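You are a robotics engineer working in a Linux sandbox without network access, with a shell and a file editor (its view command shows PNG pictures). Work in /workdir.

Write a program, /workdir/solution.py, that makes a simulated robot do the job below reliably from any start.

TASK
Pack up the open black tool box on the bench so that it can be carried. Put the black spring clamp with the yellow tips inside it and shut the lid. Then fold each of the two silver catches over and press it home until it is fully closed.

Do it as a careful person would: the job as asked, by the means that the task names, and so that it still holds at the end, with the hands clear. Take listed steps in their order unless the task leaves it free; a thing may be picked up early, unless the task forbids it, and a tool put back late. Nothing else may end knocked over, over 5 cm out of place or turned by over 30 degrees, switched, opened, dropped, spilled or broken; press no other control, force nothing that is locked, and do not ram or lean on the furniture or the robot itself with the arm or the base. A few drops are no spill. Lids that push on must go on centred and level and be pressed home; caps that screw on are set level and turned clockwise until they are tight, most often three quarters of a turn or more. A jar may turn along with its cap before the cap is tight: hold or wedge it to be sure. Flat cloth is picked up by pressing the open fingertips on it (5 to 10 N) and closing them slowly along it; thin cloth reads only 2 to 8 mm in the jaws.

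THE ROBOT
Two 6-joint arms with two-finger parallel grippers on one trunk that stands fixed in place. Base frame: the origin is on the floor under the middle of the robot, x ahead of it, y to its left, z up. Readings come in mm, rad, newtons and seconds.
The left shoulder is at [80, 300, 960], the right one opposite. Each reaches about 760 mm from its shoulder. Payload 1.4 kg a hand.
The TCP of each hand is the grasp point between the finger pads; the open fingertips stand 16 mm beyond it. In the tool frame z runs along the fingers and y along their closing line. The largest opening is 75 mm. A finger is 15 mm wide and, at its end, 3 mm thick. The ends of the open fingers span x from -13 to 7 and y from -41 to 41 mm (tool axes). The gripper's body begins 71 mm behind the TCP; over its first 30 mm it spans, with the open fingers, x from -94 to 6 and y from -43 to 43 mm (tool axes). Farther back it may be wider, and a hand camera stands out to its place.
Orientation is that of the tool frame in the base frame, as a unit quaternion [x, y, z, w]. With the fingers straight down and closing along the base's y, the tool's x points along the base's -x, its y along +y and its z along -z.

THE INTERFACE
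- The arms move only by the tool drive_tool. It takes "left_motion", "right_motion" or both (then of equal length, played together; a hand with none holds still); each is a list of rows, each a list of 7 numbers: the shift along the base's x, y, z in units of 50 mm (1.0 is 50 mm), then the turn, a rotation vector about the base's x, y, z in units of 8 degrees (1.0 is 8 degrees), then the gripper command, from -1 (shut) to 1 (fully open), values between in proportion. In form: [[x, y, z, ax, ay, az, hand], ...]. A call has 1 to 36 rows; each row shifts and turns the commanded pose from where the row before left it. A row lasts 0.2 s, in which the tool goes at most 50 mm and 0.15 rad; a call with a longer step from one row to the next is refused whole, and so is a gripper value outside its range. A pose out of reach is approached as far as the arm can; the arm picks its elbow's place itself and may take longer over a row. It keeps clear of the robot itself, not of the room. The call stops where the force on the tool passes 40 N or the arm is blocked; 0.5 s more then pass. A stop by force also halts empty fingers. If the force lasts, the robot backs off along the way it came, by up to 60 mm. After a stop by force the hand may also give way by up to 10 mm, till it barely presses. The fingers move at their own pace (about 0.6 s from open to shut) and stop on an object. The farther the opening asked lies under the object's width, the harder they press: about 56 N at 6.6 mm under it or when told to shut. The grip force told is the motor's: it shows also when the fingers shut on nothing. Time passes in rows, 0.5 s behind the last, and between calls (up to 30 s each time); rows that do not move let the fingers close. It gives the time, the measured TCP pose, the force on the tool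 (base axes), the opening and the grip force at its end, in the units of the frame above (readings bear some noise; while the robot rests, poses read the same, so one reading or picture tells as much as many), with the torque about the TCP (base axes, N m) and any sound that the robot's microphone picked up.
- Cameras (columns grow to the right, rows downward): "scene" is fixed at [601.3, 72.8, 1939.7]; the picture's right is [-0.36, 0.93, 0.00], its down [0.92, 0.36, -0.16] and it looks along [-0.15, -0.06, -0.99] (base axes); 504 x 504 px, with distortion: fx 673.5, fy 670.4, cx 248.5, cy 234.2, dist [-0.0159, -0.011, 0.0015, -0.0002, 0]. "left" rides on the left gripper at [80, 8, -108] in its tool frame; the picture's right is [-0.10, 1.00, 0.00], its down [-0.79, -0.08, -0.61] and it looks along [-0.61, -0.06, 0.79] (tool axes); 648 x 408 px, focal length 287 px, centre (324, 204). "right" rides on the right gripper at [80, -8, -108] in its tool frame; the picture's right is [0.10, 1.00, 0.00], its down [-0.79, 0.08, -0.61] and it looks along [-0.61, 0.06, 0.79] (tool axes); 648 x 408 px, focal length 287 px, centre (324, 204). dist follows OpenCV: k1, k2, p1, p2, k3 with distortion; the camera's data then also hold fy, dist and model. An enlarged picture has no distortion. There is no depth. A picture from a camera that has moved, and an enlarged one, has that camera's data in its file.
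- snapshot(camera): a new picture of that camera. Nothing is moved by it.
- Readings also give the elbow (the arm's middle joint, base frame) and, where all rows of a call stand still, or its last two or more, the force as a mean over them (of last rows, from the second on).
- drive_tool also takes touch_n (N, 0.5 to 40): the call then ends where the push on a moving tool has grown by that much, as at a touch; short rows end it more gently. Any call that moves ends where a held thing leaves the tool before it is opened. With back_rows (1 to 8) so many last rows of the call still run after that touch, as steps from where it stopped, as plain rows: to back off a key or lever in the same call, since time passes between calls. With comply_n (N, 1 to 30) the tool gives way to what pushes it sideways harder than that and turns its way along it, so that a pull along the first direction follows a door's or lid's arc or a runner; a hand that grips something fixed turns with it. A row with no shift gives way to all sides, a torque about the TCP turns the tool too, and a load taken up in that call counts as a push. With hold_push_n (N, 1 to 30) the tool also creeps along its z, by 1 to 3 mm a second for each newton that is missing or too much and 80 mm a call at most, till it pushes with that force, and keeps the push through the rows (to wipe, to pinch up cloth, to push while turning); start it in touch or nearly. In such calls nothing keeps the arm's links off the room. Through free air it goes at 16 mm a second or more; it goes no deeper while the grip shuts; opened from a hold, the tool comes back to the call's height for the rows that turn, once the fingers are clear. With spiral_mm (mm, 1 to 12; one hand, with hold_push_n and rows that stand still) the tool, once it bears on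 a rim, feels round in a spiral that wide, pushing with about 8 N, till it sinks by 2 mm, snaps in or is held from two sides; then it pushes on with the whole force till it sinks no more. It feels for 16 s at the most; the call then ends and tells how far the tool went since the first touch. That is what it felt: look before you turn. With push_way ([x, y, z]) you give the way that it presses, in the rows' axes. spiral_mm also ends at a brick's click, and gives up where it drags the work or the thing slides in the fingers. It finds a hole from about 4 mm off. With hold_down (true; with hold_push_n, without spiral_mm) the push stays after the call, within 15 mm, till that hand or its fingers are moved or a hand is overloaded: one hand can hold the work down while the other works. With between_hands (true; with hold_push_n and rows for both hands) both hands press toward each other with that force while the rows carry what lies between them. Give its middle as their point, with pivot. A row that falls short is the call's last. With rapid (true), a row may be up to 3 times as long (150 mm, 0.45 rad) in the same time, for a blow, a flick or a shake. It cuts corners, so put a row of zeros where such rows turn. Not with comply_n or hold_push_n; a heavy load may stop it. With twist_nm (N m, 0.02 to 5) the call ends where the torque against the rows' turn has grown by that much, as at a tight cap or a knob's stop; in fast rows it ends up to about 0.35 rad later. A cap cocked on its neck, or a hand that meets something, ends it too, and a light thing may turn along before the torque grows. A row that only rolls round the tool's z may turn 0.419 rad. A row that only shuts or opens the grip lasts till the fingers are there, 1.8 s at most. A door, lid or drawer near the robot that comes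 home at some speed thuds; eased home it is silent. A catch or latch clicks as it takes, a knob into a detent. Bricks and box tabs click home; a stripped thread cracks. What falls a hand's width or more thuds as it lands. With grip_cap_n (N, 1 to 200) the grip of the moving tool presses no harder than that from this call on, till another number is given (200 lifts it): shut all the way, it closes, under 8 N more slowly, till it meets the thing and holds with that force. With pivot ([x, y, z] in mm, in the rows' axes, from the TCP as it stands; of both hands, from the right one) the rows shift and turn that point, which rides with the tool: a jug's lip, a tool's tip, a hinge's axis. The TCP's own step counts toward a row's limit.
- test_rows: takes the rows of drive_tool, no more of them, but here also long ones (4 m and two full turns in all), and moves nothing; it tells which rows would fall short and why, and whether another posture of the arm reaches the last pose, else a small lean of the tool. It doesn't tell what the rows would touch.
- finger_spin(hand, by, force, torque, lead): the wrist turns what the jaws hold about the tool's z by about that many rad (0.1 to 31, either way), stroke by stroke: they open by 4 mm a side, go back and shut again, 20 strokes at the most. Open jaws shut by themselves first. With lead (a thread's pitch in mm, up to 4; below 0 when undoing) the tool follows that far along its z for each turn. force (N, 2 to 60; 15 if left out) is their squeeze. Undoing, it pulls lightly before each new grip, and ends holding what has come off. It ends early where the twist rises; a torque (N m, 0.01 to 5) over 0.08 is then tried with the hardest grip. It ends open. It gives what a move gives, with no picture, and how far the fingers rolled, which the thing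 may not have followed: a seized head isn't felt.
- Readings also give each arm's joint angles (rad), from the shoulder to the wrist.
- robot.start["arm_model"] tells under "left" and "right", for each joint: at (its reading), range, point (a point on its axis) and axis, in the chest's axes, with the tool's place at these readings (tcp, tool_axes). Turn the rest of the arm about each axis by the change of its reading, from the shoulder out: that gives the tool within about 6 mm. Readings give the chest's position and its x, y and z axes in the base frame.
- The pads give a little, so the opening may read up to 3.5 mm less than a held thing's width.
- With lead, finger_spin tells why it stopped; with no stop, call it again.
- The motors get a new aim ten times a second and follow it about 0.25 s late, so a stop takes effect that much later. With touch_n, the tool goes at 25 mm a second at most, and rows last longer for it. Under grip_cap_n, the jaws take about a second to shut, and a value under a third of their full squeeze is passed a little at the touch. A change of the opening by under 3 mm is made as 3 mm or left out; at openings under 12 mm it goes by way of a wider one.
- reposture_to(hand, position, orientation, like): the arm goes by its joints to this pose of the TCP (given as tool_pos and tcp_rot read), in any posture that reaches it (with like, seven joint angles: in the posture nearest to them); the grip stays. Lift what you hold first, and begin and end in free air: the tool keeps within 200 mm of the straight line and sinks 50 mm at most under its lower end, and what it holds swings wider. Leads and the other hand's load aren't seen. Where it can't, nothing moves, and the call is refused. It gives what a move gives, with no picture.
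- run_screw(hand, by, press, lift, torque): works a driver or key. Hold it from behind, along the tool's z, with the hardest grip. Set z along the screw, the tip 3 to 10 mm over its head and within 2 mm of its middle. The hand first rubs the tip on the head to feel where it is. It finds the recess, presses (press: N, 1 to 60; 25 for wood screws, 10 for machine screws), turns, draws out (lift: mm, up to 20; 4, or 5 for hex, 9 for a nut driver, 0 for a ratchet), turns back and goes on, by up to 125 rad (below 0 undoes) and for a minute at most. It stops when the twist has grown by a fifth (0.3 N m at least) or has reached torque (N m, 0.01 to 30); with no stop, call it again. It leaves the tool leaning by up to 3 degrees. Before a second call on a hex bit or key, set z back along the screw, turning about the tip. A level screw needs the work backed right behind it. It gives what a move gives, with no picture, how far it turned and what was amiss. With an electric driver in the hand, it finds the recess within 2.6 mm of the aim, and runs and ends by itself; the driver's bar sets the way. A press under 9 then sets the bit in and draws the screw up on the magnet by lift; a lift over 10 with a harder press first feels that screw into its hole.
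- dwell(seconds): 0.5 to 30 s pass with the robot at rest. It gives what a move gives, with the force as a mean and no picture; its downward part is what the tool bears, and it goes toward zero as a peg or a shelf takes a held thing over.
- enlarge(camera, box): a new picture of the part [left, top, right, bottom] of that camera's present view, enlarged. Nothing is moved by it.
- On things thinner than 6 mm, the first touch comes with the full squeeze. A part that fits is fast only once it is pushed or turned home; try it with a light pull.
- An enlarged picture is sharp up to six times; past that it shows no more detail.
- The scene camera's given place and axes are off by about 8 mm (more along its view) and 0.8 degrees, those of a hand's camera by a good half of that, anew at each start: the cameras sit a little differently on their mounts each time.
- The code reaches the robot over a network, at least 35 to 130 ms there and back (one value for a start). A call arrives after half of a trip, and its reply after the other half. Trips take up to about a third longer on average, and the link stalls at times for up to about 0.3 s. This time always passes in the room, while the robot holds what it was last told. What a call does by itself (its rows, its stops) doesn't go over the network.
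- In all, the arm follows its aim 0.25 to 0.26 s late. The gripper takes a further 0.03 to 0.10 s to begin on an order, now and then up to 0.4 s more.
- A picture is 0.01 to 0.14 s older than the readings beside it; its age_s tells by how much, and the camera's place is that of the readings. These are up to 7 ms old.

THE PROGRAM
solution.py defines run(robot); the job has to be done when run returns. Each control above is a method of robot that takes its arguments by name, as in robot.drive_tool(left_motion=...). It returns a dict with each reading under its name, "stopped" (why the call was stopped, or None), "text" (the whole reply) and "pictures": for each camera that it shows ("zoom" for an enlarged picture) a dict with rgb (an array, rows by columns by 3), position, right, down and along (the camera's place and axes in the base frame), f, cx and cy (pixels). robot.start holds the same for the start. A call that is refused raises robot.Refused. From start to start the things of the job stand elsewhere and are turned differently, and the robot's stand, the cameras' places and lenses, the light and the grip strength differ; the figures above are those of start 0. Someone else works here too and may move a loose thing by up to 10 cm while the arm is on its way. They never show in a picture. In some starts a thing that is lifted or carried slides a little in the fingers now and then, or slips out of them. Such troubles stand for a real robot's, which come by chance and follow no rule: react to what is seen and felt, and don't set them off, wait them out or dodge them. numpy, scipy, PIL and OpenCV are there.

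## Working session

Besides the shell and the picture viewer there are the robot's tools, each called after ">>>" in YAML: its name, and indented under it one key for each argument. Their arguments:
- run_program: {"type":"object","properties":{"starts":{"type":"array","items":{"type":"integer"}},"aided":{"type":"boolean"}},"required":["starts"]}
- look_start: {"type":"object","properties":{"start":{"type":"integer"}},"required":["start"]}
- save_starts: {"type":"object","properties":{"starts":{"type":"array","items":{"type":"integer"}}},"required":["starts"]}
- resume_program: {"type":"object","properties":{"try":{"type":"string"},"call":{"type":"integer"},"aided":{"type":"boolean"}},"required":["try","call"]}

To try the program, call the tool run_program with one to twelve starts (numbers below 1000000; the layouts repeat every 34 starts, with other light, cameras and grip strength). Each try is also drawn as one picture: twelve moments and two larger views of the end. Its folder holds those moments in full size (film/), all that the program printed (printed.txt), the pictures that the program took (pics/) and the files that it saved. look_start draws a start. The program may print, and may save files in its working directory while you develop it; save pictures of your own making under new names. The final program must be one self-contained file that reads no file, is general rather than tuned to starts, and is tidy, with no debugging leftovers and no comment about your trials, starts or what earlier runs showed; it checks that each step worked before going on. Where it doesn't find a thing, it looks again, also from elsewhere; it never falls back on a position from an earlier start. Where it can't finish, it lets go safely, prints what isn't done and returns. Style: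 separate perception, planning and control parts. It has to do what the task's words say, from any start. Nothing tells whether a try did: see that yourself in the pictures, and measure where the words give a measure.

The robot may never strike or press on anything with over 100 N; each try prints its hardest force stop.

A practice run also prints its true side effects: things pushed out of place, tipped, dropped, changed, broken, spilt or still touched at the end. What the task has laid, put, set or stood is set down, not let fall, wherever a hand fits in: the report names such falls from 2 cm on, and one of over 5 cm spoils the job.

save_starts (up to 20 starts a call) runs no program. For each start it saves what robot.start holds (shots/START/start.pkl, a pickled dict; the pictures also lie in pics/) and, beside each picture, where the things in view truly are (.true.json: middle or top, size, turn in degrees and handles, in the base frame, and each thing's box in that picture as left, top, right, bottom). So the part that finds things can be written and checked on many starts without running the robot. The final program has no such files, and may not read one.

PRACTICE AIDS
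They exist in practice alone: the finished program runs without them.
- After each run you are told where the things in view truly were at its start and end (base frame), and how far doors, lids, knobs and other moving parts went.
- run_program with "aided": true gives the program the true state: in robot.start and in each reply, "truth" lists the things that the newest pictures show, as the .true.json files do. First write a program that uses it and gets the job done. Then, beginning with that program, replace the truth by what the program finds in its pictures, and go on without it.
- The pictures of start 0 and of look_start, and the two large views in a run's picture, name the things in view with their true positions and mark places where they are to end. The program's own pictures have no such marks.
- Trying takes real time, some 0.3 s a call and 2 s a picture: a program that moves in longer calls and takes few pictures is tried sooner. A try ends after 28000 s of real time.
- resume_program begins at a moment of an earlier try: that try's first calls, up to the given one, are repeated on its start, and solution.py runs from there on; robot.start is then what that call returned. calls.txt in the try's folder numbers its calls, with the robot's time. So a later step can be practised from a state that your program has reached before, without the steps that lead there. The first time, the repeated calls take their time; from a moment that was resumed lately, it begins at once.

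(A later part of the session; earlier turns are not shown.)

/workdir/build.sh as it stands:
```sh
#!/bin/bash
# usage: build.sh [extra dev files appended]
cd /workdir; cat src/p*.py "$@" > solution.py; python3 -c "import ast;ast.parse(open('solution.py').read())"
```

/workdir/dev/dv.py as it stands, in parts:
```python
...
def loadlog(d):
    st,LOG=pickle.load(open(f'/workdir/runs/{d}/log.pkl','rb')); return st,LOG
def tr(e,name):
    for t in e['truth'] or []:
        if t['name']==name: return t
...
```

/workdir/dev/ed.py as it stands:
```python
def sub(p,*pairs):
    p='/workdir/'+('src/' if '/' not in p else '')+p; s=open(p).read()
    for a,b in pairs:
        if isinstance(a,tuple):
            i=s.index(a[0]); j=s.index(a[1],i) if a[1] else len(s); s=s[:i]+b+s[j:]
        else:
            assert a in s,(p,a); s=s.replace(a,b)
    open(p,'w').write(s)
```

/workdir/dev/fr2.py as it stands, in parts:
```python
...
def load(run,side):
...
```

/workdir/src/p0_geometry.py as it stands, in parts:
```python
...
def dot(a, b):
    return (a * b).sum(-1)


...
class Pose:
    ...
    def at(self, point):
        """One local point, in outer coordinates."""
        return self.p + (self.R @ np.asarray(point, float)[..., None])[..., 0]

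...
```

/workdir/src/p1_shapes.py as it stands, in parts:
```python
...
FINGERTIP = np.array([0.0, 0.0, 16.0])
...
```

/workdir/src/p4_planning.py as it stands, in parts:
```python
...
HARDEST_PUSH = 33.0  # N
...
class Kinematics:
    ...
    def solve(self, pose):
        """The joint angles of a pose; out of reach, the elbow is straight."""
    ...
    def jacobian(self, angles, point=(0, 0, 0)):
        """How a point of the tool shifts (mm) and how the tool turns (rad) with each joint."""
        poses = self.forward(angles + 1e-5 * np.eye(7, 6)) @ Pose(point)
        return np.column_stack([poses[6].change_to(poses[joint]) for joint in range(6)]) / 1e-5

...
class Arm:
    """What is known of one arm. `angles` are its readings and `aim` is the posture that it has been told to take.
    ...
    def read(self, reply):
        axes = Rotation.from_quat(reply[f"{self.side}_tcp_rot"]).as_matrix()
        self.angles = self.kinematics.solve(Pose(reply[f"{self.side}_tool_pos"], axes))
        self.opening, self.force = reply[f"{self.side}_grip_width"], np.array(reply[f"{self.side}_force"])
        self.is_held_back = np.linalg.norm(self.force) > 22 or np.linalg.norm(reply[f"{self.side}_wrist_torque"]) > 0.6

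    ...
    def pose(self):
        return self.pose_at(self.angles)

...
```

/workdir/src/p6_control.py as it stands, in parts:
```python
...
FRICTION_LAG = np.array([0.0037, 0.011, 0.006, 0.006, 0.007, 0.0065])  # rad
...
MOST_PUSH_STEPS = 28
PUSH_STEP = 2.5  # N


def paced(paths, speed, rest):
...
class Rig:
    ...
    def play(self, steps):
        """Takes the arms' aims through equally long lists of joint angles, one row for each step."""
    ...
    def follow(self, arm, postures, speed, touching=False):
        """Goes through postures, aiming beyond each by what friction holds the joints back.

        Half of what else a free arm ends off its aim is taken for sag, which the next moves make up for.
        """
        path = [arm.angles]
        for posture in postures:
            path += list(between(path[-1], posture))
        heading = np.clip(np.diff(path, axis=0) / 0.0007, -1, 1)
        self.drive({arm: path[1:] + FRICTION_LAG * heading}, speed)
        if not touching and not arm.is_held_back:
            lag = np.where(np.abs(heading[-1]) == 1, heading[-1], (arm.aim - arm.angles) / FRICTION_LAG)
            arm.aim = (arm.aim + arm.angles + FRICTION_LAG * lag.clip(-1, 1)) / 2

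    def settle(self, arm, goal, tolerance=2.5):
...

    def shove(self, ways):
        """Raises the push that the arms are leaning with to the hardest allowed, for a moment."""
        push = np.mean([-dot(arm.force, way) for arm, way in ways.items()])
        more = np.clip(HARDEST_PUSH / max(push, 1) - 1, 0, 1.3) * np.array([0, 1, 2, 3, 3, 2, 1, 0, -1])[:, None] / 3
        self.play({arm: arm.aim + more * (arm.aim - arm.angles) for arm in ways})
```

>>> run_program:
  starts: [7,14,21,31]
  aided: true

```text
start 7: the program ran to its end; ended at 225 s after 113 calls; force stops 0; side effects: none; picture: runs/024_start7/film.png
truly, at the start (base frame, mm): spring clamp middle [642.0, 216.0, 872.0], turned 77.0 degrees; tool box middle [620.0, 15.0, 921.0], turned 180.0 degrees; tool box lid middle [620.0, -159.0, 1079.0], turned to 105.0 degrees (shut 0.0, open 105.0); tool box left catch middle [732.0, 155.0, 939.0], turned to 100.0 degrees (shut 0.0, open 100.0); tool box right catch middle [508.0, 155.0, 939.0], turned to 100.0 degrees (shut 0.0, open 100.0); low e tuning peg middle [533.0, -365.0, 939.0], turned to -180.0 degrees (shut -180.0, open 180.0); microfibre cloth middle [465.0, -457.0, 863.0], its own corners [[537.0, -537.0, 863.0], [544.0, -390.0, 866.0], [397.0, -380.0, 866.0], [390.0, -527.0, 864.0]], 100% lying open; top e tuning peg middle [647.0, -365.0, 939.0], turned to 0.0 degrees (shut -180.0, open 180.0); cork neck rest middle [590.0, -530.0, 893.0], turned 90.0 degrees; label printer plug middle [750.0, -130.0, 872.0], turned 90.0 degrees; marker pen middle [780.0, 200.0, 869.0], turned 90.0 degrees
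truly, at the end (base frame, mm): tool box middle [635.0, 9.0, 921.0], turned -177.0 degrees; tool box lid middle [635.0, 13.0, 1026.0], turned to -0.0 degrees (shut 0.0, open 105.0); tool box left catch middle [742.0, 127.0, 986.0], turned to 0.0 degrees (shut 0.0, open 100.0); tool box right catch middle [518.0, 116.0, 986.0], turned to 0.0 degrees (shut 0.0, open 100.0); d tuning peg middle [533.0, -265.0, 939.0], turned to 90.0 degrees (shut -180.0, open 180.0); a tuning peg middle [533.0, -315.0, 939.0], turned to -0.0 degrees (shut -180.0, open 180.0); low e tuning peg middle [533.0, -365.0, 939.0], turned to -180.0 degrees (shut -180.0, open 180.0); marker pen middle [780.0, 200.0, 869.0], turned 90.0 degrees; g tuning peg middle [647.0, -265.0, 939.0], turned to 0.0 degrees (shut -180.0, open 180.0); b tuning peg middle [647.0, -315.0, 939.0], turned to -90.0 degrees (shut -180.0, open 180.0)
truly, parts that move: tool box lid turns from 0 (shut) to 105 (open) degrees: 105 at the start, -0 to 105 on the way, -0 at the end; tool box left catch turns from 0 (shut) to 100 (open) degrees: 100 at the start, 0 to 100 on the way, 0 at the end; tool box right catch turns from 0 (shut) to 100 (open) degrees: 100 at the start, -0 to 100 on the way, 0 at the end; low e tuning peg turns from -180 (shut) to 180 (open) degrees: -180 at the start, -180 to -180 on the way, -180 at the end; top e tuning peg turns from -180 (shut) to 180 (open) degrees: 0 at the start, 0 to 0 on the way, 0 at the end; guitar low e string slides from 0 (shut) to 3 (open) mm: -0 at the start, -0 to -0 on the way, -0 at the end; guitar a string slides from 0 (shut) to 3 (open) mm: -0 at the start, -0 to -0 on the way, -0 at the end; guitar d string slides from 0 (shut) to 3 (open) mm: -0 at the start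, -0 to -0 on the way, -0 at the end

start 14: the program ran to its end; ended at 269 s after 130 calls; force stops 0; side effects: none; picture: runs/024_start14/film.png
truly, at the start (base frame, mm): spring clamp middle [590.0, 146.0, 872.0], turned 11.0 degrees; tool box middle [620.0, -35.0, 921.0], turned 180.0 degrees; tool box lid middle [620.0, -209.0, 1079.0], turned to 105.0 degrees (shut 0.0, open 105.0); tool box left catch middle [732.0, 105.0, 939.0], turned to 100.0 degrees (shut 0.0, open 100.0); tool box right catch middle [508.0, 105.0, 939.0], turned to 100.0 degrees (shut 0.0, open 100.0); low e tuning peg middle [533.0, -415.0, 939.0], turned to -180.0 degrees (shut -180.0, open 180.0); microfibre cloth middle [465.0, -507.0, 863.0], its own corners [[537.0, -587.0, 863.0], [544.0, -440.0, 866.0], [397.0, -430.0, 866.0], [390.0, -577.0, 864.0]], 100% lying open; b tuning peg middle [647.0, -365.0, 939.0], turned to -90.0 degrees (shut -180.0, open 180.0); top e tuning peg middle [647.0, -415.0, 939.0], turned to 0.0 degrees (shut -180.0, open 180.0); cork neck rest middle [590.0, -580.0, 893.0], turned 90.0 degrees; label printer plug middle [750.0, -180.0, 872.0], turned 90.0 degrees; marker pen middle [780.0, 150.0, 869.0], turned 90.0 degrees
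truly, at the end (base frame, mm): tool box middle [631.0, -29.0, 922.0], turned 178.0 degrees; tool box lid middle [631.0, -26.0, 1026.0], turned to -0.0 degrees (shut 0.0, open 105.0); tool box left catch middle [746.0, 80.0, 986.0], turned to 0.0 degrees (shut 0.0, open 100.0); tool box right catch middle [522.0, 87.0, 986.0], turned to 0.0 degrees (shut 0.0, open 100.0); d tuning peg middle [533.0, -315.0, 939.0], turned to 90.0 degrees (shut -180.0, open 180.0); a tuning peg middle [533.0, -365.0, 939.0], turned to -0.0 degrees (shut -180.0, open 180.0); marker pen middle [780.0, 150.0, 869.0], turned 90.0 degrees; low e tuning peg middle [533.0, -415.0, 939.0], turned to -180.0 degrees (shut -180.0, open 180.0); g tuning peg middle [647.0, -315.0, 939.0], turned to 0.0 degrees (shut -180.0, open 180.0); b tuning peg middle [647.0, -365.0, 939.0], turned to -90.0 degrees (shut -180.0, open 180.0)
truly, parts that move: tool box lid turns from 0 (shut) to 105 (open) degrees: 105 at the start, -0 to 105 on the way, -0 at the end; tool box left catch turns from 0 (shut) to 100 (open) degrees: 100 at the start, -0 to 100 on the way, 0 at the end; tool box right catch turns from 0 (shut) to 100 (open) degrees: 100 at the start, -0 to 100 on the way, 0 at the end; low e tuning peg turns from -180 (shut) to 180 (open) degrees: -180 at the start, -180 to -180 on the way, -180 at the end; b tuning peg turns from -180 (shut) to 180 (open) degrees: -90 at the start, -90 to -90 on the way, -90 at the end; top e tuning peg turns from -180 (shut) to 180 (open) degrees: 0 at the start, 0 to 0 on the way, 0 at the end; a tuning peg turns from -180 (shut) to 180 (open) degrees: -0 at the start, -0 to -0 on the way, -0 at the end; label printer lid turns from 0 (shut) to 95 (open)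 degrees: -0 at the start, -0 to -0 on the way, -0 at the end

start 21: the program ran to its end; ended at 226 s after 106 calls; force stops 0; side effects: none; picture: runs/024_start21/film.png
truly, at the start (base frame, mm): spring clamp middle [650.0, 173.0, 872.0], turned 85.0 degrees; tool box middle [570.0, -35.0, 921.0], turned 180.0 degrees; tool box lid middle [570.0, -209.0, 1079.0], turned to 105.0 degrees (shut 0.0, open 105.0); tool box left catch middle [682.0, 105.0, 939.0], turned to 100.0 degrees (shut 0.0, open 100.0); tool box right catch middle [458.0, 105.0, 939.0], turned to 100.0 degrees (shut 0.0, open 100.0); a tuning peg middle [483.0, -365.0, 939.0], turned to -0.0 degrees (shut -180.0, open 180.0); low e tuning peg middle [483.0, -415.0, 939.0], turned to -180.0 degrees (shut -180.0, open 180.0); microfibre cloth middle [415.0, -507.0, 863.0], its own corners [[487.0, -587.0, 863.0], [494.0, -440.0, 866.0], [347.0, -430.0, 866.0], [340.0, -577.0, 864.0]], 100% lying open; b tuning peg middle [597.0, -365.0, 939.0], turned to -90.0 degrees (shut -180.0, open 180.0); top e tuning peg middle [597.0, -415.0, 939.0], turned to 0.0 degrees (shut -180.0, open 180.0); cork neck rest middle [540.0, -580.0, 893.0], turned 90.0 degrees; marker pen middle [730.0, 150.0, 869.0], turned 90.0 degrees; label printer plug middle [700.0, -180.0, 872.0], turned 90.0 degrees
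truly, at the end (base frame, mm): tool box middle [582.0, -36.0, 921.0], turned -178.0 degrees; tool box lid middle [582.0, -32.0, 1026.0], turned to -0.0 degrees (shut 0.0, open 105.0); tool box left catch middle [690.0, 81.0, 986.0], turned to 0.0 degrees (shut 0.0, open 100.0); tool box right catch middle [466.0, 73.0, 986.0], turned to 0.0 degrees (shut 0.0, open 100.0); d tuning peg middle [483.0, -315.0, 939.0], turned to 90.0 degrees (shut -180.0, open 180.0); a tuning peg middle [483.0, -365.0, 939.0], turned to -0.0 degrees (shut -180.0, open 180.0); low e tuning peg middle [483.0, -415.0, 939.0], turned to -180.0 degrees (shut -180.0, open 180.0); marker pen middle [730.0, 150.0, 869.0], turned 90.0 degrees; g tuning peg middle [597.0, -315.0, 939.0], turned to 0.0 degrees (shut -180.0, open 180.0); b tuning peg middle [597.0, -365.0, 939.0], turned to -90.0 degrees (shut -180.0, open 180.0); microfibre cloth middle [415.0, -507.0, 863.0], its own corners [[487.0, -587.0, 863.0], [494.0, -440.0, 866.0], [347.0, -430.0, 866.0], [340.0, -577.0, 864.0]], 100% lying open; top e tuning peg middle [597.0, -415.0, 939.0], turned to 0.0 degrees (shut -180.0, open 180.0)
truly, parts that move: tool box lid turns from 0 (shut) to 105 (open) degrees: 105 at the start, -0 to 105 on the way, -0 at the end; tool box left catch turns from 0 (shut) to 100 (open) degrees: 100 at the start, -0 to 100 on the way, 0 at the end; tool box right catch turns from 0 (shut) to 100 (open) degrees: 100 at the start, -0 to 100 on the way, 0 at the end; a tuning peg turns from -180 (shut) to 180 (open) degrees: -0 at the start, -0 to -0 on the way, -0 at the end; low e tuning peg turns from -180 (shut) to 180 (open) degrees: -180 at the start, -180 to -180 on the way, -180 at the end; b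 tuning peg turns from -180 (shut) to 180 (open) degrees: -90 at the start, -90 to -90 on the way, -90 at the end; top e tuning peg turns from -180 (shut) to 180 (open) degrees: 0 at the start, 0 to 0 on the way, 0 at the end; d tuning peg turns from -180 (shut) to 180 (open) degrees: 90 at the start, 90 to 90 on the way, 90 at the end

start 31: the program ran to its end; ended at 229 s after 111 calls; force stops 0; side effects: none; picture: runs/024_start31/film.png
truly, at the start (base frame, mm): spring clamp middle [601.0, 218.0, 872.0], turned -69.0 degrees; tool box middle [620.0, 15.0, 921.0], turned 180.0 degrees; tool box lid middle [620.0, -159.0, 1079.0], turned to 105.0 degrees (shut 0.0, open 105.0); tool box left catch middle [732.0, 155.0, 939.0], turned to 100.0 degrees (shut 0.0, open 100.0); tool box right catch middle [508.0, 155.0, 939.0], turned to 100.0 degrees (shut 0.0, open 100.0); microfibre cloth middle [465.0, -457.0, 863.0], its own corners [[537.0, -537.0, 863.0], [544.0, -390.0, 866.0], [397.0, -380.0, 866.0], [390.0, -527.0, 864.0]], 100% lying open; top e tuning peg middle [647.0, -365.0, 939.0], turned to 0.0 degrees (shut -180.0, open 180.0); cork neck rest middle [590.0, -530.0, 893.0], turned 90.0 degrees; label printer plug middle [750.0, -130.0, 872.0], turned 90.0 degrees; marker pen middle [780.0, 200.0, 869.0], turned 90.0 degrees
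truly, at the end (base frame, mm): tool box middle [636.0, 13.0, 922.0], turned -177.0 degrees; tool box lid middle [636.0, 16.0, 1026.0], turned to -0.0 degrees (shut 0.0, open 105.0); tool box left catch middle [742.0, 131.0, 986.0], turned to 0.0 degrees (shut 0.0, open 100.0); tool box right catch middle [518.0, 120.0, 986.0], turned to 0.0 degrees (shut 0.0, open 100.0); d tuning peg middle [533.0, -265.0, 939.0], turned to 90.0 degrees (shut -180.0, open 180.0); a tuning peg middle [533.0, -315.0, 939.0], turned to -0.0 degrees (shut -180.0, open 180.0); low e tuning peg middle [533.0, -365.0, 939.0], turned to -180.0 degrees (shut -180.0, open 180.0); marker pen middle [780.0, 200.0, 869.0], turned 90.0 degrees; g tuning peg middle [647.0, -265.0, 939.0], turned to 0.0 degrees (shut -180.0, open 180.0)
truly, parts that move: tool box lid turns from 0 (shut) to 105 (open) degrees: 105 at the start, -0 to 105 on the way, -0 at the end; tool box left catch turns from 0 (shut) to 100 (open) degrees: 100 at the start, -0 to 100 on the way, 0 at the end; tool box right catch turns from 0 (shut) to 100 (open) degrees: 100 at the start, 0 to 100 on the way, 0 at the end; top e tuning peg turns from -180 (shut) to 180 (open) degrees: 0 at the start, 0 to 0 on the way, 0 at the end; guitar low e string slides from 0 (shut) to 3 (open) mm: -0 at the start, -0 to -0 on the way, -0 at the end; guitar a string slides from 0 (shut) to 3 (open) mm: -0 at the start, -0 to -0 on the way, -0 at the end; guitar d string slides from 0 (shut) to 3 (open) mm: -0 at the start, -0 to -0 on the way, -0 at the end; guitar g string slides from 0 (shut) to 3 (open) mm: -0 at the start, -0 to -0 on the way, -0 at the end
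```

```bash
cd /workdir && cat runs/024_*/printed.txt; sed -n '/shut_lid/,$p' runs/024_start7/dbg.txt | cut -c1-190 | sed 's/\[([0-9., ()]*)\]//' | head -120
```

```text
[34] shut_lid
[34] take_bearings left
    [35] follow l at [-150.  332.  244.] err [0.1 0.3 3.5] 0.8d F [-1.  0. -1.] w 36 
  [36/p15] watch_box  -> 0.0   TRUE box [620.  15.] -180.0 [105.0, 100.0, 100.0] 3.6s
  [37/p16] sight_box left -> True lid 105.0  hand+=[-0.4  1.3 -0.3  0.  -0.2  0.2] TRUE box [620.  15.] -180.0 [105.0, 100.0, 100.0] 1.6s
[37] take_bearings right
    [38] follow r at [-265. -265.  256.] err [-1.7  1.4  0.2] 0.5d F [ 3. -1.  3.] w 75 
    [39] follow r at [-288. -161.  292.] err [-0.4 -2.5  1. ] 0.3d F [2. 0. 1.] w 75 
  [40/p17] watch_box  -> 0.0   TRUE box [620.  15.] -180.0 [105.0, 100.0, 100.0] 0.4s
  [41/p18] sight_box right -> True lid 105.0  hand+=[  5.3   6.9 -10.4   1.1  -2.2  -7.2] TRUE box [620.  15.] -180.0 [105.0, 100.0, 100.0] 0.1s
[41] lower_lid
    [42] grip l 0 -> 0.0
    [43] follow l at [  4.  20. 274.] err [-0.3  0.4  2.3] 0.4d F [-3.  1. -1.] w 0 
[43] push_lid 5
    [44] grip r 0 -> 0.0
    [45] follow r at [-217. -257.  265.] err [ 1.8  0.3 -2.7] 0.8d F [-4.  2. -5.] w 0 
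    [46] follow r at [-131. -252.  265.] err [ 1.2 -1.3  1.9] 0.7d F [ 3. -1.  3.] w 0 
    [47] follow r at [-125. -260.  266.] err [-0.2  0.2 -0.4] 0.4d F [-2.  2. -0.] w 0 
    [48] follow r at [-126.  -64.  296.] err [-0.8  0.4 -1.6] 0.6d F [ 0. -2.  2.] w 0 touch
    [49] follow l at [  7.  89. 132.] err [ 2.   0.2 -6.6] 1.6d F [-0. -0.  1.] w 0 touch
   !! call 50 ['heard: click']
    [50] follow l at [  5. 153. 134.] err [ 0.5 -1.  -4.5] 0.7d F [-3. -0. -1.] w 0 touch
    [51] follow r at [-282. -181.  286.] err [-1.1  1.7 -1.2] 0.3d F [-1.  1. -2.] w 0 
[51] shut_lid
[51] take_bearings left
    [52] follow l at [-150.  332.  239.] err [ 0.2  0.1 -0.6] 0.3d F [ 2.  1. -0.] w 0 
  [53/p19] watch_box  -> 0.0   TRUE box [620.  16.] -180.0 [-0.0, 100.0, 100.0] 3.6s
  [54/p20] sight_box left -> True lid 0.0  hand+=[ -2.7 -10.5  -0.    0.8  -0.7   0.5] TRUE box [620.  16.] -180.0 [-0.0, 100.0, 100.0] 1.5s
[54] close_catch 0
[54] take_bearings left
    [55] follow l at [-150.  332.  240.] err [ 0.4  0.5 -0.1] 0.2d F [-4. -3. -5.] w 0 
  [56/p21] watch_box  -> 0.0   TRUE box [620.  16.] -180.0 [-0.0, 100.0, 100.0] 0.3s
  [57/p22] sight_box left -> True lid 0.0  hand+=[-1.  -1.6  0.3  0.2 -0.2  0.3] TRUE box [620.  16.] -180.0 [-0.0, 100.0, 100.0] 0.2s
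    [58] grip l 0 -> 0.0
    [59] follow l at [-118.  216.   48.] err [-0.2 -1.2 -0.3] 0.5d F [-2. -0.  2.] w 0 
  [60/p23] sight_box left -> True lid 0.0  hand+=[ 1.7 13.  -1.6 -0.5  0.6 -0.2] TRUE box [620.  16.] -180.0 [-0.0, 100.0, 100.0] 0.2s
    [61] follow l at [-118.  158.   52.] err [ 0.6 -0.  -1.3] 0.5d F [ 2.  2. -2.] w 0 
    [62] follow l at [-118.  138.  139.] err [-0.2  0.7 -1.6] 0.3d F [ 3.  1. -1.] w 0 touch
    [63] follow l at [-118.  149.  144.] err [ 0.5 -0.1 -1.1] 0.4d F [ 1. -1. -4.] w 0 
[63] back_box
    [64] grip r 0 -> 0.0
    [65] follow r at [-114. -163.  154.] err [ 0.7 -0.2 -0. ] 0.7d F [-10.   5.  -2.] w 0 
    [66] follow r at [-115. -134.  154.] err [ 0.5 -0.7 -0.6] 0.7d F [ 6. -2.  1.] w 0 
    press axes [ 38. -92. -13.] [ 19.  95. -26.]
     [67] press l [-113.5  130.6  144.3] F [ 1.  1. -2.] off 6 r [-115.2 -113.6  150.2] F [-0. -1.  0.] off 3
     [68] press l [-114.2  128.8  144.1] F [ 3.  2. -2.] off 9 r [-116.3 -106.8  151.1] F [ 0. -1.  0.] off 3
     [69] press l [-114.4  127.8  144.3] F [ 0.  4. -0.] off 13 r [-117.  -100.5  152.8] F [ 2. -2. -0.] off 2
     [70] press l [-115.2  124.9  144.7] F [ 2.  5. -0.] off 11 r [-116.3  -96.4  153.9] F [-5. -0. -0.] off 4
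     [71] press l [-115.1  124.9  144.6] F [-2.  4.  0.] off 10 r [-116.3  -95.3  154. ] F [ 3. -6.  2.] off 10
     [72] press l [-115.1  124.6  144.6] F [-2.  6.  0.] off 17 r [-116.4  -95.1  153.6] F [-1. -7.  0.] off 14
     [73] press l [-114.   123.8  144.8] F [-3.  9.  0.] off 23 r [-114.8  -94.5  153.7] F [ 0. -9.  2.] off 19
     [74] press l [-113.9  123.   144.8] F [-3. 11.  0.] off 29 r [-114.2  -93.9  153.5] F [-4. -8.  1.] off 25
     [75] press l [-113.7  122.8  144.8] F [-2. 12.  0.] off 32 r [-113.7  -93.2  153.2] F [  1. -13.   2.] off 31
     [76] press l [-113.9  122.2  144.9] F [-5. 14.  1.] off 39 r [-113.8  -92.5  152.9] F [  1. -14.   2.] off 38
     [77] press l [-113.8  121.5  145.1] F [-2. 17.  1.] off 45 r [-113.8  -92.   153. ] F [  2. -17.   1.] off 44
     [78] press l [-113.5  120.7  145.1] F [-5. 20.  1.] off 51 r [-113.2  -91.3  153. ] F [  1. -19.   2.] off 50
   !! call 79 ['heard: click']
     [79] press l [-113.6  117.8  145.8] F [-3. 22.  2.] off 55 r [-113.4  -90.7  152.8] F [ -6. -20.   1.] off 57
     [80] press l [-110.3  133.9  145.7] F [ 4.  1. -0.] off 4 r [-113.8 -114.2  151.2] F [-4.  2. -1.] off 3
    [81] follow l at [-118.  178.  145.] err [-0.4 -0.8  0.5] 0.3d F [-4. -2. -0.] w 0 
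    [82] follow r at [-114. -164.  153.] err [ 0.5  0.1 -0.5] 0.5d F [-6.  3. -1.] w 0 
[82] close_catch 1
[82] take_bearings left
    [83] follow l at [-152.  332.  242.] err [-1.3  0.5  1.6] 0.2d F [-2. -3. -3.] w 0 
  [84/p24] watch_box  -> 5.299919953092088   TRUE box [623.  14.] -179.0 [-0.0, 0.0, 100.0] 0.4s
  [85/p25] sight_box left -> True lid 0.0  hand+=[ -1.4 -10.7   0.6   0.7  -0.4  -0.3] TRUE box [623.  14.] -179.0 [-0.0, 0.0, 100.0] 0.2s
    [86] grip l 0 -> 0.0
    [87] follow l at [105. 216.  50.] err [-0.8 -0.5  1.4] 0.3d F [-9. -1.  1.] w 0 
  [88/p26] sight_box left -> True lid 0.0  hand+=[-1.1  6.3  2.  -0.3  0.9  0.1] TRUE box [623.  14.] -179.0 [-0.0, 0.0, 100.0] 0.1s
    [89] follow l at [106. 159.  47.] err [-0.4  1.  -6.3] 0.9d F [ 9.  2. -2.] w 0 
    [90] follow l at [108. 138. 135.] err [ 1.5  0.4 -5.4] 0.5d F [ 5.  0. -2.] w 0 touch
    [91] follow l at [108. 149. 142.] err [ 1.5  0.1 -2.7] 0.3d F [ 0. -1. -2.] w 0 
    [92] follow l at [107. 148. 142.] err [ 0.9 -0.4 -2.9] 0.7d F [ 4.  0. -2.] w 0 
    [93] follow l at [106. 148. 146.] err [ 0.1 -0.4  0.1] 0.1d F [10.  0. -0.] w 0 
[93] back_box
    [94] grip r 0 -> 0.0
    [95] follow r at [ -32. -145.  212.] err [ 1.3 -0.3 -1.9] 0.6d F [-6. -0. -3.] w 0 
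    [96] follow r at [  76. -176.  205.] err [-0.5  0.1 -0.4] 0.2d F [2. 0. 2.] w 0 
    [97] follow r at [ 103. -160.  152.] err [-1.4  1.3  0.2] 0.4d F [-10.  -1.  -1.] w 0 
    [98] follow r at [ 104. -132.  155.] err [-0.3 -0.8  2.7] 0.1d F [-9. -2. -0.] w 0 
    [99] follow r at [ 104. -133.  155.] err [ 0.2 -0.3  3.1] 0.4d F [ 0. -1.  2.] w 0 
    [100] follow r at [ 103. -131.  152.] err [-0.5  0.6 -1. ] 0.0d F [ 0. -0.  1.] w 0 
    press axes [ 38. -92. -13.] [ 49.  86. -13.]
     [101] press l [106.8 122.5 146.7] F [ 1.  1. -1.] off 8 r [104.1 -99.9 148.9] F [-8. -1. -1.] off 5
     [102] press l [106.2 121.  147.4] F [-8.  3. -2.] off 23 r [103.3 -95.3 149.3] F [-4. -3.  0.] off 17
     [103] press l [107.3 119.6 148.1] F [-5.  6. -1.] off 38 r [104.9 -93.8 149.4] F [-8. -6.  0.] off 34
     [104] press l [108.4 118.1 148.6] F [-6.  9.  0.] off 55 r [106.9 -92.  149.6] F [ -7. -10.   1.] off 50
     [105] press l [108.8 116.1 148.8] F [-5. 12.  0.] off 70 r [107.8 -90.6 149.9] F [ -9. -11.   0.] off 63
     [106] press l [111.4 114.  149.1] F [-9. 13. -0.] off 87 r [110.9 -89.8 150.6] F [-10. -14.  -0.] off 82
   !! call 107 ['heard: click', 'stopped in row 5 (left hand): the arm was blocked (hand on something outside); the commanded pose is now the measured one']
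     [108] press l [108.6 124.8 147.2] F [ 4. -1. -1.] off 9 r [ 107.2 -102.8  140.4] F [16.  2.  0.] off 13
    [109] follow l at [101. 172. 146.] err [-4.7 -6.4  0.1] 2.4d F [-10.  -1.  -0.] w 0 
    [110] follow r at [  96. -148.  145.] err [-7.5 12.6 -7.2] 4.1d F [-6.  0. -1.] w 0 
[110] stand_clear
    [111] follow l at [-149.  331.  239.] err [-2.  -2.7 -0.7] 1.5d F [4. 2. 3.] w 0 
    [112] follow r at [ -58. -147.  271.] err [-3.5  7.2  4.1] 1.8d F [5. 1. 2.] w 0 
    [113] follow r at [-301. -115.  290.] err [-2.1  4.   0.9] 1.2d F [2. 1. 0.] w 0 
```

View /workdir/runs/024_start7/film.png

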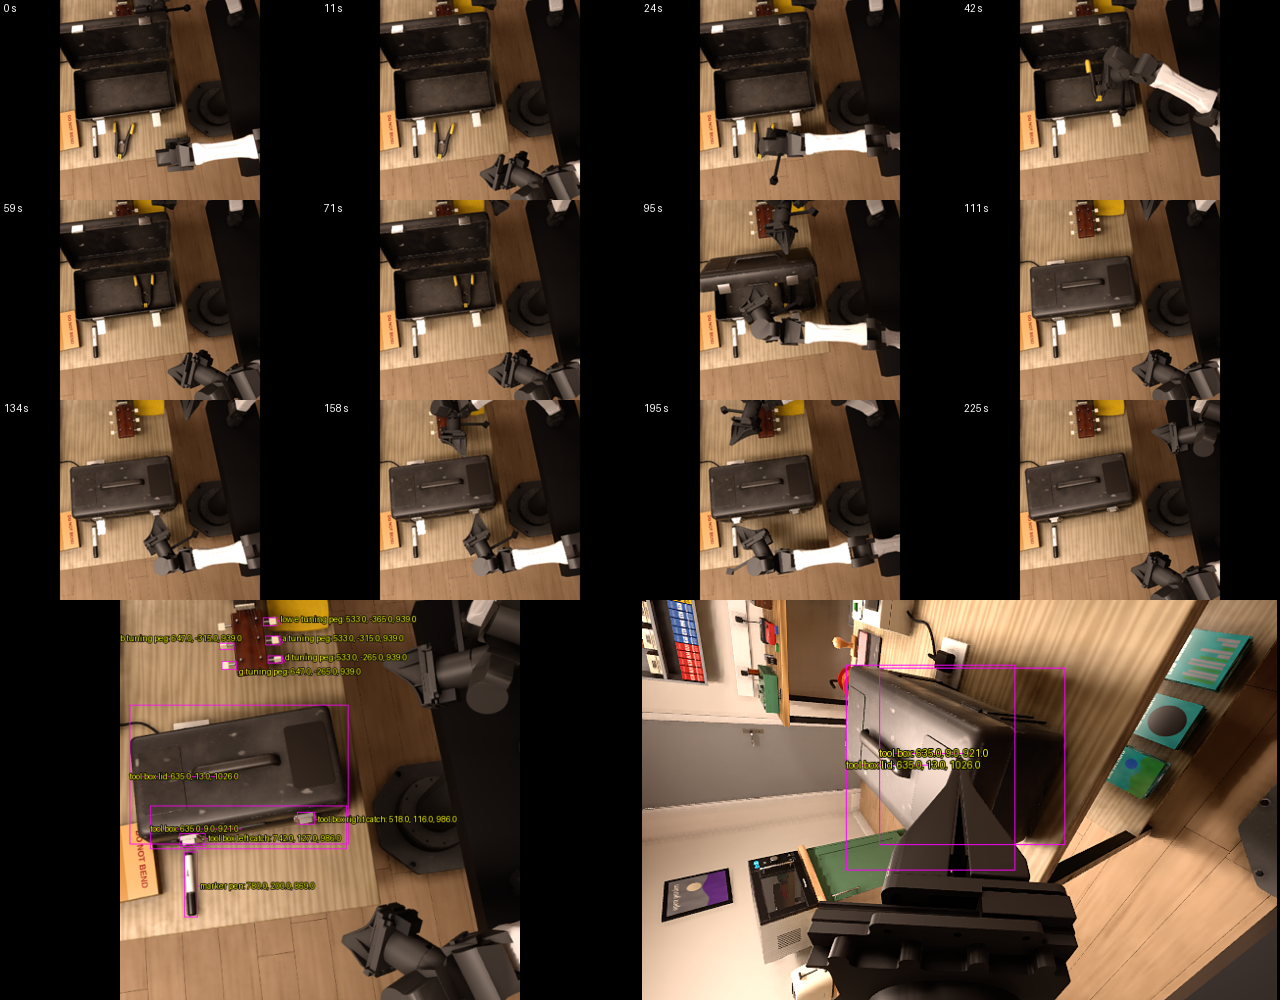

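```bash
cd /workdir/dev && cat > pr.py <<'EOF'
from dv import *
import sys
for run in sys.argv[1:]:
    st,LOG=loadlog(run); C=pickle.load(open(f'/workdir/runs/{run}/calls.pkl','rb')); arms=[Arm(st,s) for s in ('left','right')]
    print(run)
    for i,c in enumerate(C):
        nxt=C[i+1:i+4]
        if c.get('press') and (len(nxt)<3 or not all(x.get('press') for x in nxt)):
            out=f" {c['n']} rows{len(c['rows']['left_motion'])} {'click' if 'click' in c['rep']['text'] else '     '} {(c['rep']['stopped'] or '')[:24]:24}"
            for a in arms:
                a.read(c['rep']); out+=f" {a.pose.at(FINGERTIP)} F{a.force.round()} dq{np.degrees(c['aims'][a.side]-a.angles)[:5].round()}"
            print(out)
    print('   ',[tr(e,'tool box')['centre'][:2] for e in LOG if e['name']=='watch_box' and tr(e,'tool box')])
EOF
python3 pr.py 024_start7 024_start14 024_start21 024_start31
```

```text
024_start7
 78 rows4                                [ 512.8  133.7 1004.3] F[-5. 20.  1.] dq[-6.  1.  0. -1. -0.] [ 518.1  -79.3 1024.1] F[  1. -19.   2.] dq[ 6.  0.  1. -2.  5.]
 79 rows4 click                          [ 512.7  130.8 1005. ] F[-3. 22.  2.] dq[-7.  1. -0.  1. -0.] [ 518.   -78.7 1023.8] F[ -6. -20.   1.] dq[ 7.  1.  1. -2.  5.]
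 80 rows11                                [ 516.   146.9 1004.9] F[ 4.  1. -0.] dq[ 0. -1.  0.  1.  0.] [ 517.7 -102.  1022.4] F[-4.  2. -1.] dq[-0.  0.  0. -1. -1.]
 106 rows5                                [ 741.5  133.4 1005.6] F[-9. 13. -0.] dq[-6.  1.  0. -1.  5.] [ 746.   -75.4 1020.8] F[-10. -14.  -0.] dq[ 6.  1.  0. -2. -4.]
 107 rows8 click stopped in row 5 (left h [ 744.4  130.9 1007.6] F[-11.   1.  -1.] dq[0. 0. 0. 0. 0.] [ 753.9  -81.4 1020.7] F[-14.  -5.  -2.] dq[0. 0. 0. 0. 0.]
 108 rows3                                [ 738.6  144.2 1003.7] F[ 4. -1. -1.] dq[ 0. -1.  1. -0. -2.] [ 742.4  -88.5 1010.7] F[16.  2.  0.] dq[-1. -1.  1.  1.  3.]
    [[620.0, 15.0], [620.0, 15.0], [620.0, 15.0], [620.0, 15.0], [620.0, 15.0], [620.0, 16.0], [620.0, 16.0], [623.0, 14.0]]
024_start14
 99 rows4                                [ 494.4   77.4 1013.8] F[ 3. 21.  2.] dq[-7.  0.  0.  0. -2.] [ 499.  -128.9 1000.4] F[  2. -22.   2.] dq[ 8.  0.  0.  0. -1.]
 100 rows4 click                          [ 494.2   75.9 1014.1] F[ 3. 24.  2.] dq[-7.  1.  0.  1. -2.] [ 498.8 -128.2 1000. ] F[  0. -25.   1.] dq[ 8.  1.  0.  1. -1.]
 101 rows11                                [ 496.2   99.3 1014.2] F[ 4. -1. -2.] dq[ 0. -1.  1. -0.  0.] [ 497.9 -139.7  999.1] F[-2.  2. -1.] dq[-0. -0.  0. -1. -0.]
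 124 rows5                                [ 721.6   74.  1024.9] F[-8. 14. -0.] dq[-6.  1. -1. -2.  6.] [ 727.1 -128.8 1000.7] F[  0. -14.   1.] dq[ 6.  1.  0.  0. -6.]
 125 rows8 click stopped in row 4 (right  [ 730.    78.7 1024.7] F[-14.   6.  -0.] dq[0. 0. 0. 0. 0.] [ 734.1 -134.1 1000.5] F[-9. -3. -1.] dq[0. 0. 0. 0. 0.]
 126 rows3                                [ 723.4   81.4 1025. ] F[12. -1. -0.] dq[ 1. -2.  1.  0. -1.] [ 726.6 -134.8 1002. ] F[10. -1.  1.] dq[-0.  0.  0.  1.  2.]
    [[620.0, -35.0], [620.0, -35.0], [620.0, -35.0], [620.0, -35.0], [620.0, -35.0], [620.0, -33.0], [620.0, -33.0], [625.0, -31.0]]
024_start21
 73 rows3                                [ 464.8   90.1 1002.7] F[-1. 15.  2.] dq[-4.  1.  0. -0. -0.] [ 457.4 -131.1 1012.2] F[ -1. -16.   0.] dq[ 4.  0.  0. -3. -1.]
 74 rows3 click                          [ 464.9   87.7 1003.5] F[-2. 16.  2.] dq[-5.  1.  1. -0.  0.] [ 457.8 -130.1 1012.3] F[ -4. -13.  -2.] dq[ 5. -0.  0. -3. -1.]
 75 rows6                                [ 466.4   94.9 1000.4] F[-3. -2. -1.] dq[ 0. -0. -0.  1. -0.] [ 459.2 -141.1 1015. ] F[ 5. -1.  1.] dq[-0. -0.  1. -2.  0.]
 100 rows5                                [690.9  79.2 994.9] F[-5. 17. -4.] dq[-7. -1. -0. -3.  4.] [ 682.6 -125.4 1010.1] F[-10. -16.   1.] dq[ 7.  1. -0.  0. -1.]
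 101 rows8 click stopped in row 4 (left h [695.6  81.  994.1] F[-13.   3.  -1.] dq[0. 0. 0. 0. 0.] [ 689.6 -132.3 1010.2] F[-14.  -3.  -1.] dq[0. 0. 0. 0. 0.]
 102 rows3                                [687.7  90.1 996.7] F[14. -1. -1.] dq[ 1. -2.  1.  0. -1.] [ 680.3 -136.3 1006.5] F[ 2.  1. -2.] dq[-1. -1.  1.  0.  0.]
    [[570.0, -35.0], [570.0, -35.0], [570.0, -35.0], [570.0, -35.0], [570.0, -35.0], [570.0, -34.0], [570.0, -34.0], [572.0, -33.0]]
024_start31
 76 rows4                                [ 497.4  146.  1013.2] F[-5. 11.  1.] dq[-3.  1. -1. -1.  0.] [ 508.4  -83.1 1011.2] F[  0. -10.  -1.] dq[ 3.  0. -1. -1.  0.]
 77 rows4 click                          [ 498.2  144.2 1013.8] F[-5. 12.  0.] dq[-4.  1. -0. -0.  1.] [ 509.2  -82.4 1011.3] F[ -1. -11.   0.] dq[ 4. -0.  0. -2.  0.]
 78 rows7                                [ 500.4  156.5 1013.5] F[ 3. -0. -2.] dq[ 0. -1.  0.  0. -0.] [ 508.  -104.5 1012.8] F[3. 1. 0.] dq[-0.  0. -0.  0.  0.]
 103 rows5                                [ 723.8  140.9 1013.5] F[-8. 12. -2.] dq[-6.  0. -1. -2.  8.] [ 735.6  -77.4 1010.5] F[ -8. -14.   1.] dq[ 5.  1. -0. -2. -2.]
 104 rows8 click stopped in row 5 (left h [ 728.9  137.8 1010. ] F[-6.  1.  0.] dq[0. 0. 0. 0. 0.] [ 745.6  -81.2 1009.9] F[-7. -2. -1.] dq[0. 0. 0. 0. 0.]
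 105 rows4                                [ 719.5  143.2 1014.5] F[ 9. -2. -1.] dq[ 0. -1.  0.  1. -2.] [ 732.2  -91.2 1006.1] F[ 7.  2. -1.] dq[-1. -1. -0.  2.  2.]
    [[620.0, 15.0], [620.0, 15.0], [620.0, 15.0], [620.0, 15.0], [620.0, 15.0], [620.0, 16.0], [620.0, 16.0], [624.0, 14.0]]
```

```bash
cd /workdir/dev && cat > /tmp/e2.py <<'EOF'
from ed import sub
sub('p6_control.py',
 ("        Half of what else a free arm ends off its aim is taken for sag, which the next moves make up for.","        What else a free arm ends off its aim, but for a little scatter, is sag, which the next moves make up for."),
 ("            arm.aim = (arm.aim + arm.angles + FRICTION_LAG * lag.clip(-1, 1)) / 2\n","""            sag = arm.angles + FRICTION_LAG * lag.clip(-1, 1) - arm.aim
            size = np.linalg.norm(arm.kinematics.jacobian(arm.angles)[:3] @ sag)
            arm.aim = arm.aim + (1 - 4 / max(size, 8)) * sag
"""),
 (('    def shove(',None),'''    def shove(self, ways):
        """Raises the push that the arms lean with to the hardest allowed, for a moment.

        A slanting hand bends the way it slants, and is drawn back by as much.
        """
        push = np.mean([-dot(arm.force, way) for arm, way in ways.items()])
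        more = np.clip(HARDEST_PUSH - push, 0, 1.3 * max(push, 0))
        shares, steps = np.array([0, 1, 2, 3, 3, 2, 1, 0, -1])[:, None] / 3, {}
        for arm, way in ways.items():
            slant = arm.pose.R[:, 2] - way * dot(arm.pose.R[:, 2], way)
            back = np.linalg.solve(arm.kinematics.jacobian(arm.angles), np.r_[-HAND_BEND * more * slant, 0, 0, 0])
            steps[arm] = arm.aim + shares * ((arm.aim - arm.angles) * more / max(push, 1) + back)
        self.play(steps)


'''),
 ("PUSH_STEP = 2.5  # N\n","PUSH_STEP = 2.5  # N\nHAND_BEND = 0.8  # mm / N\n"),
)
EOF
PYTHONPATH=. python3 /tmp/e2.py && cd .. && ./build.sh dev/log.py
```

```text
(no output)
```

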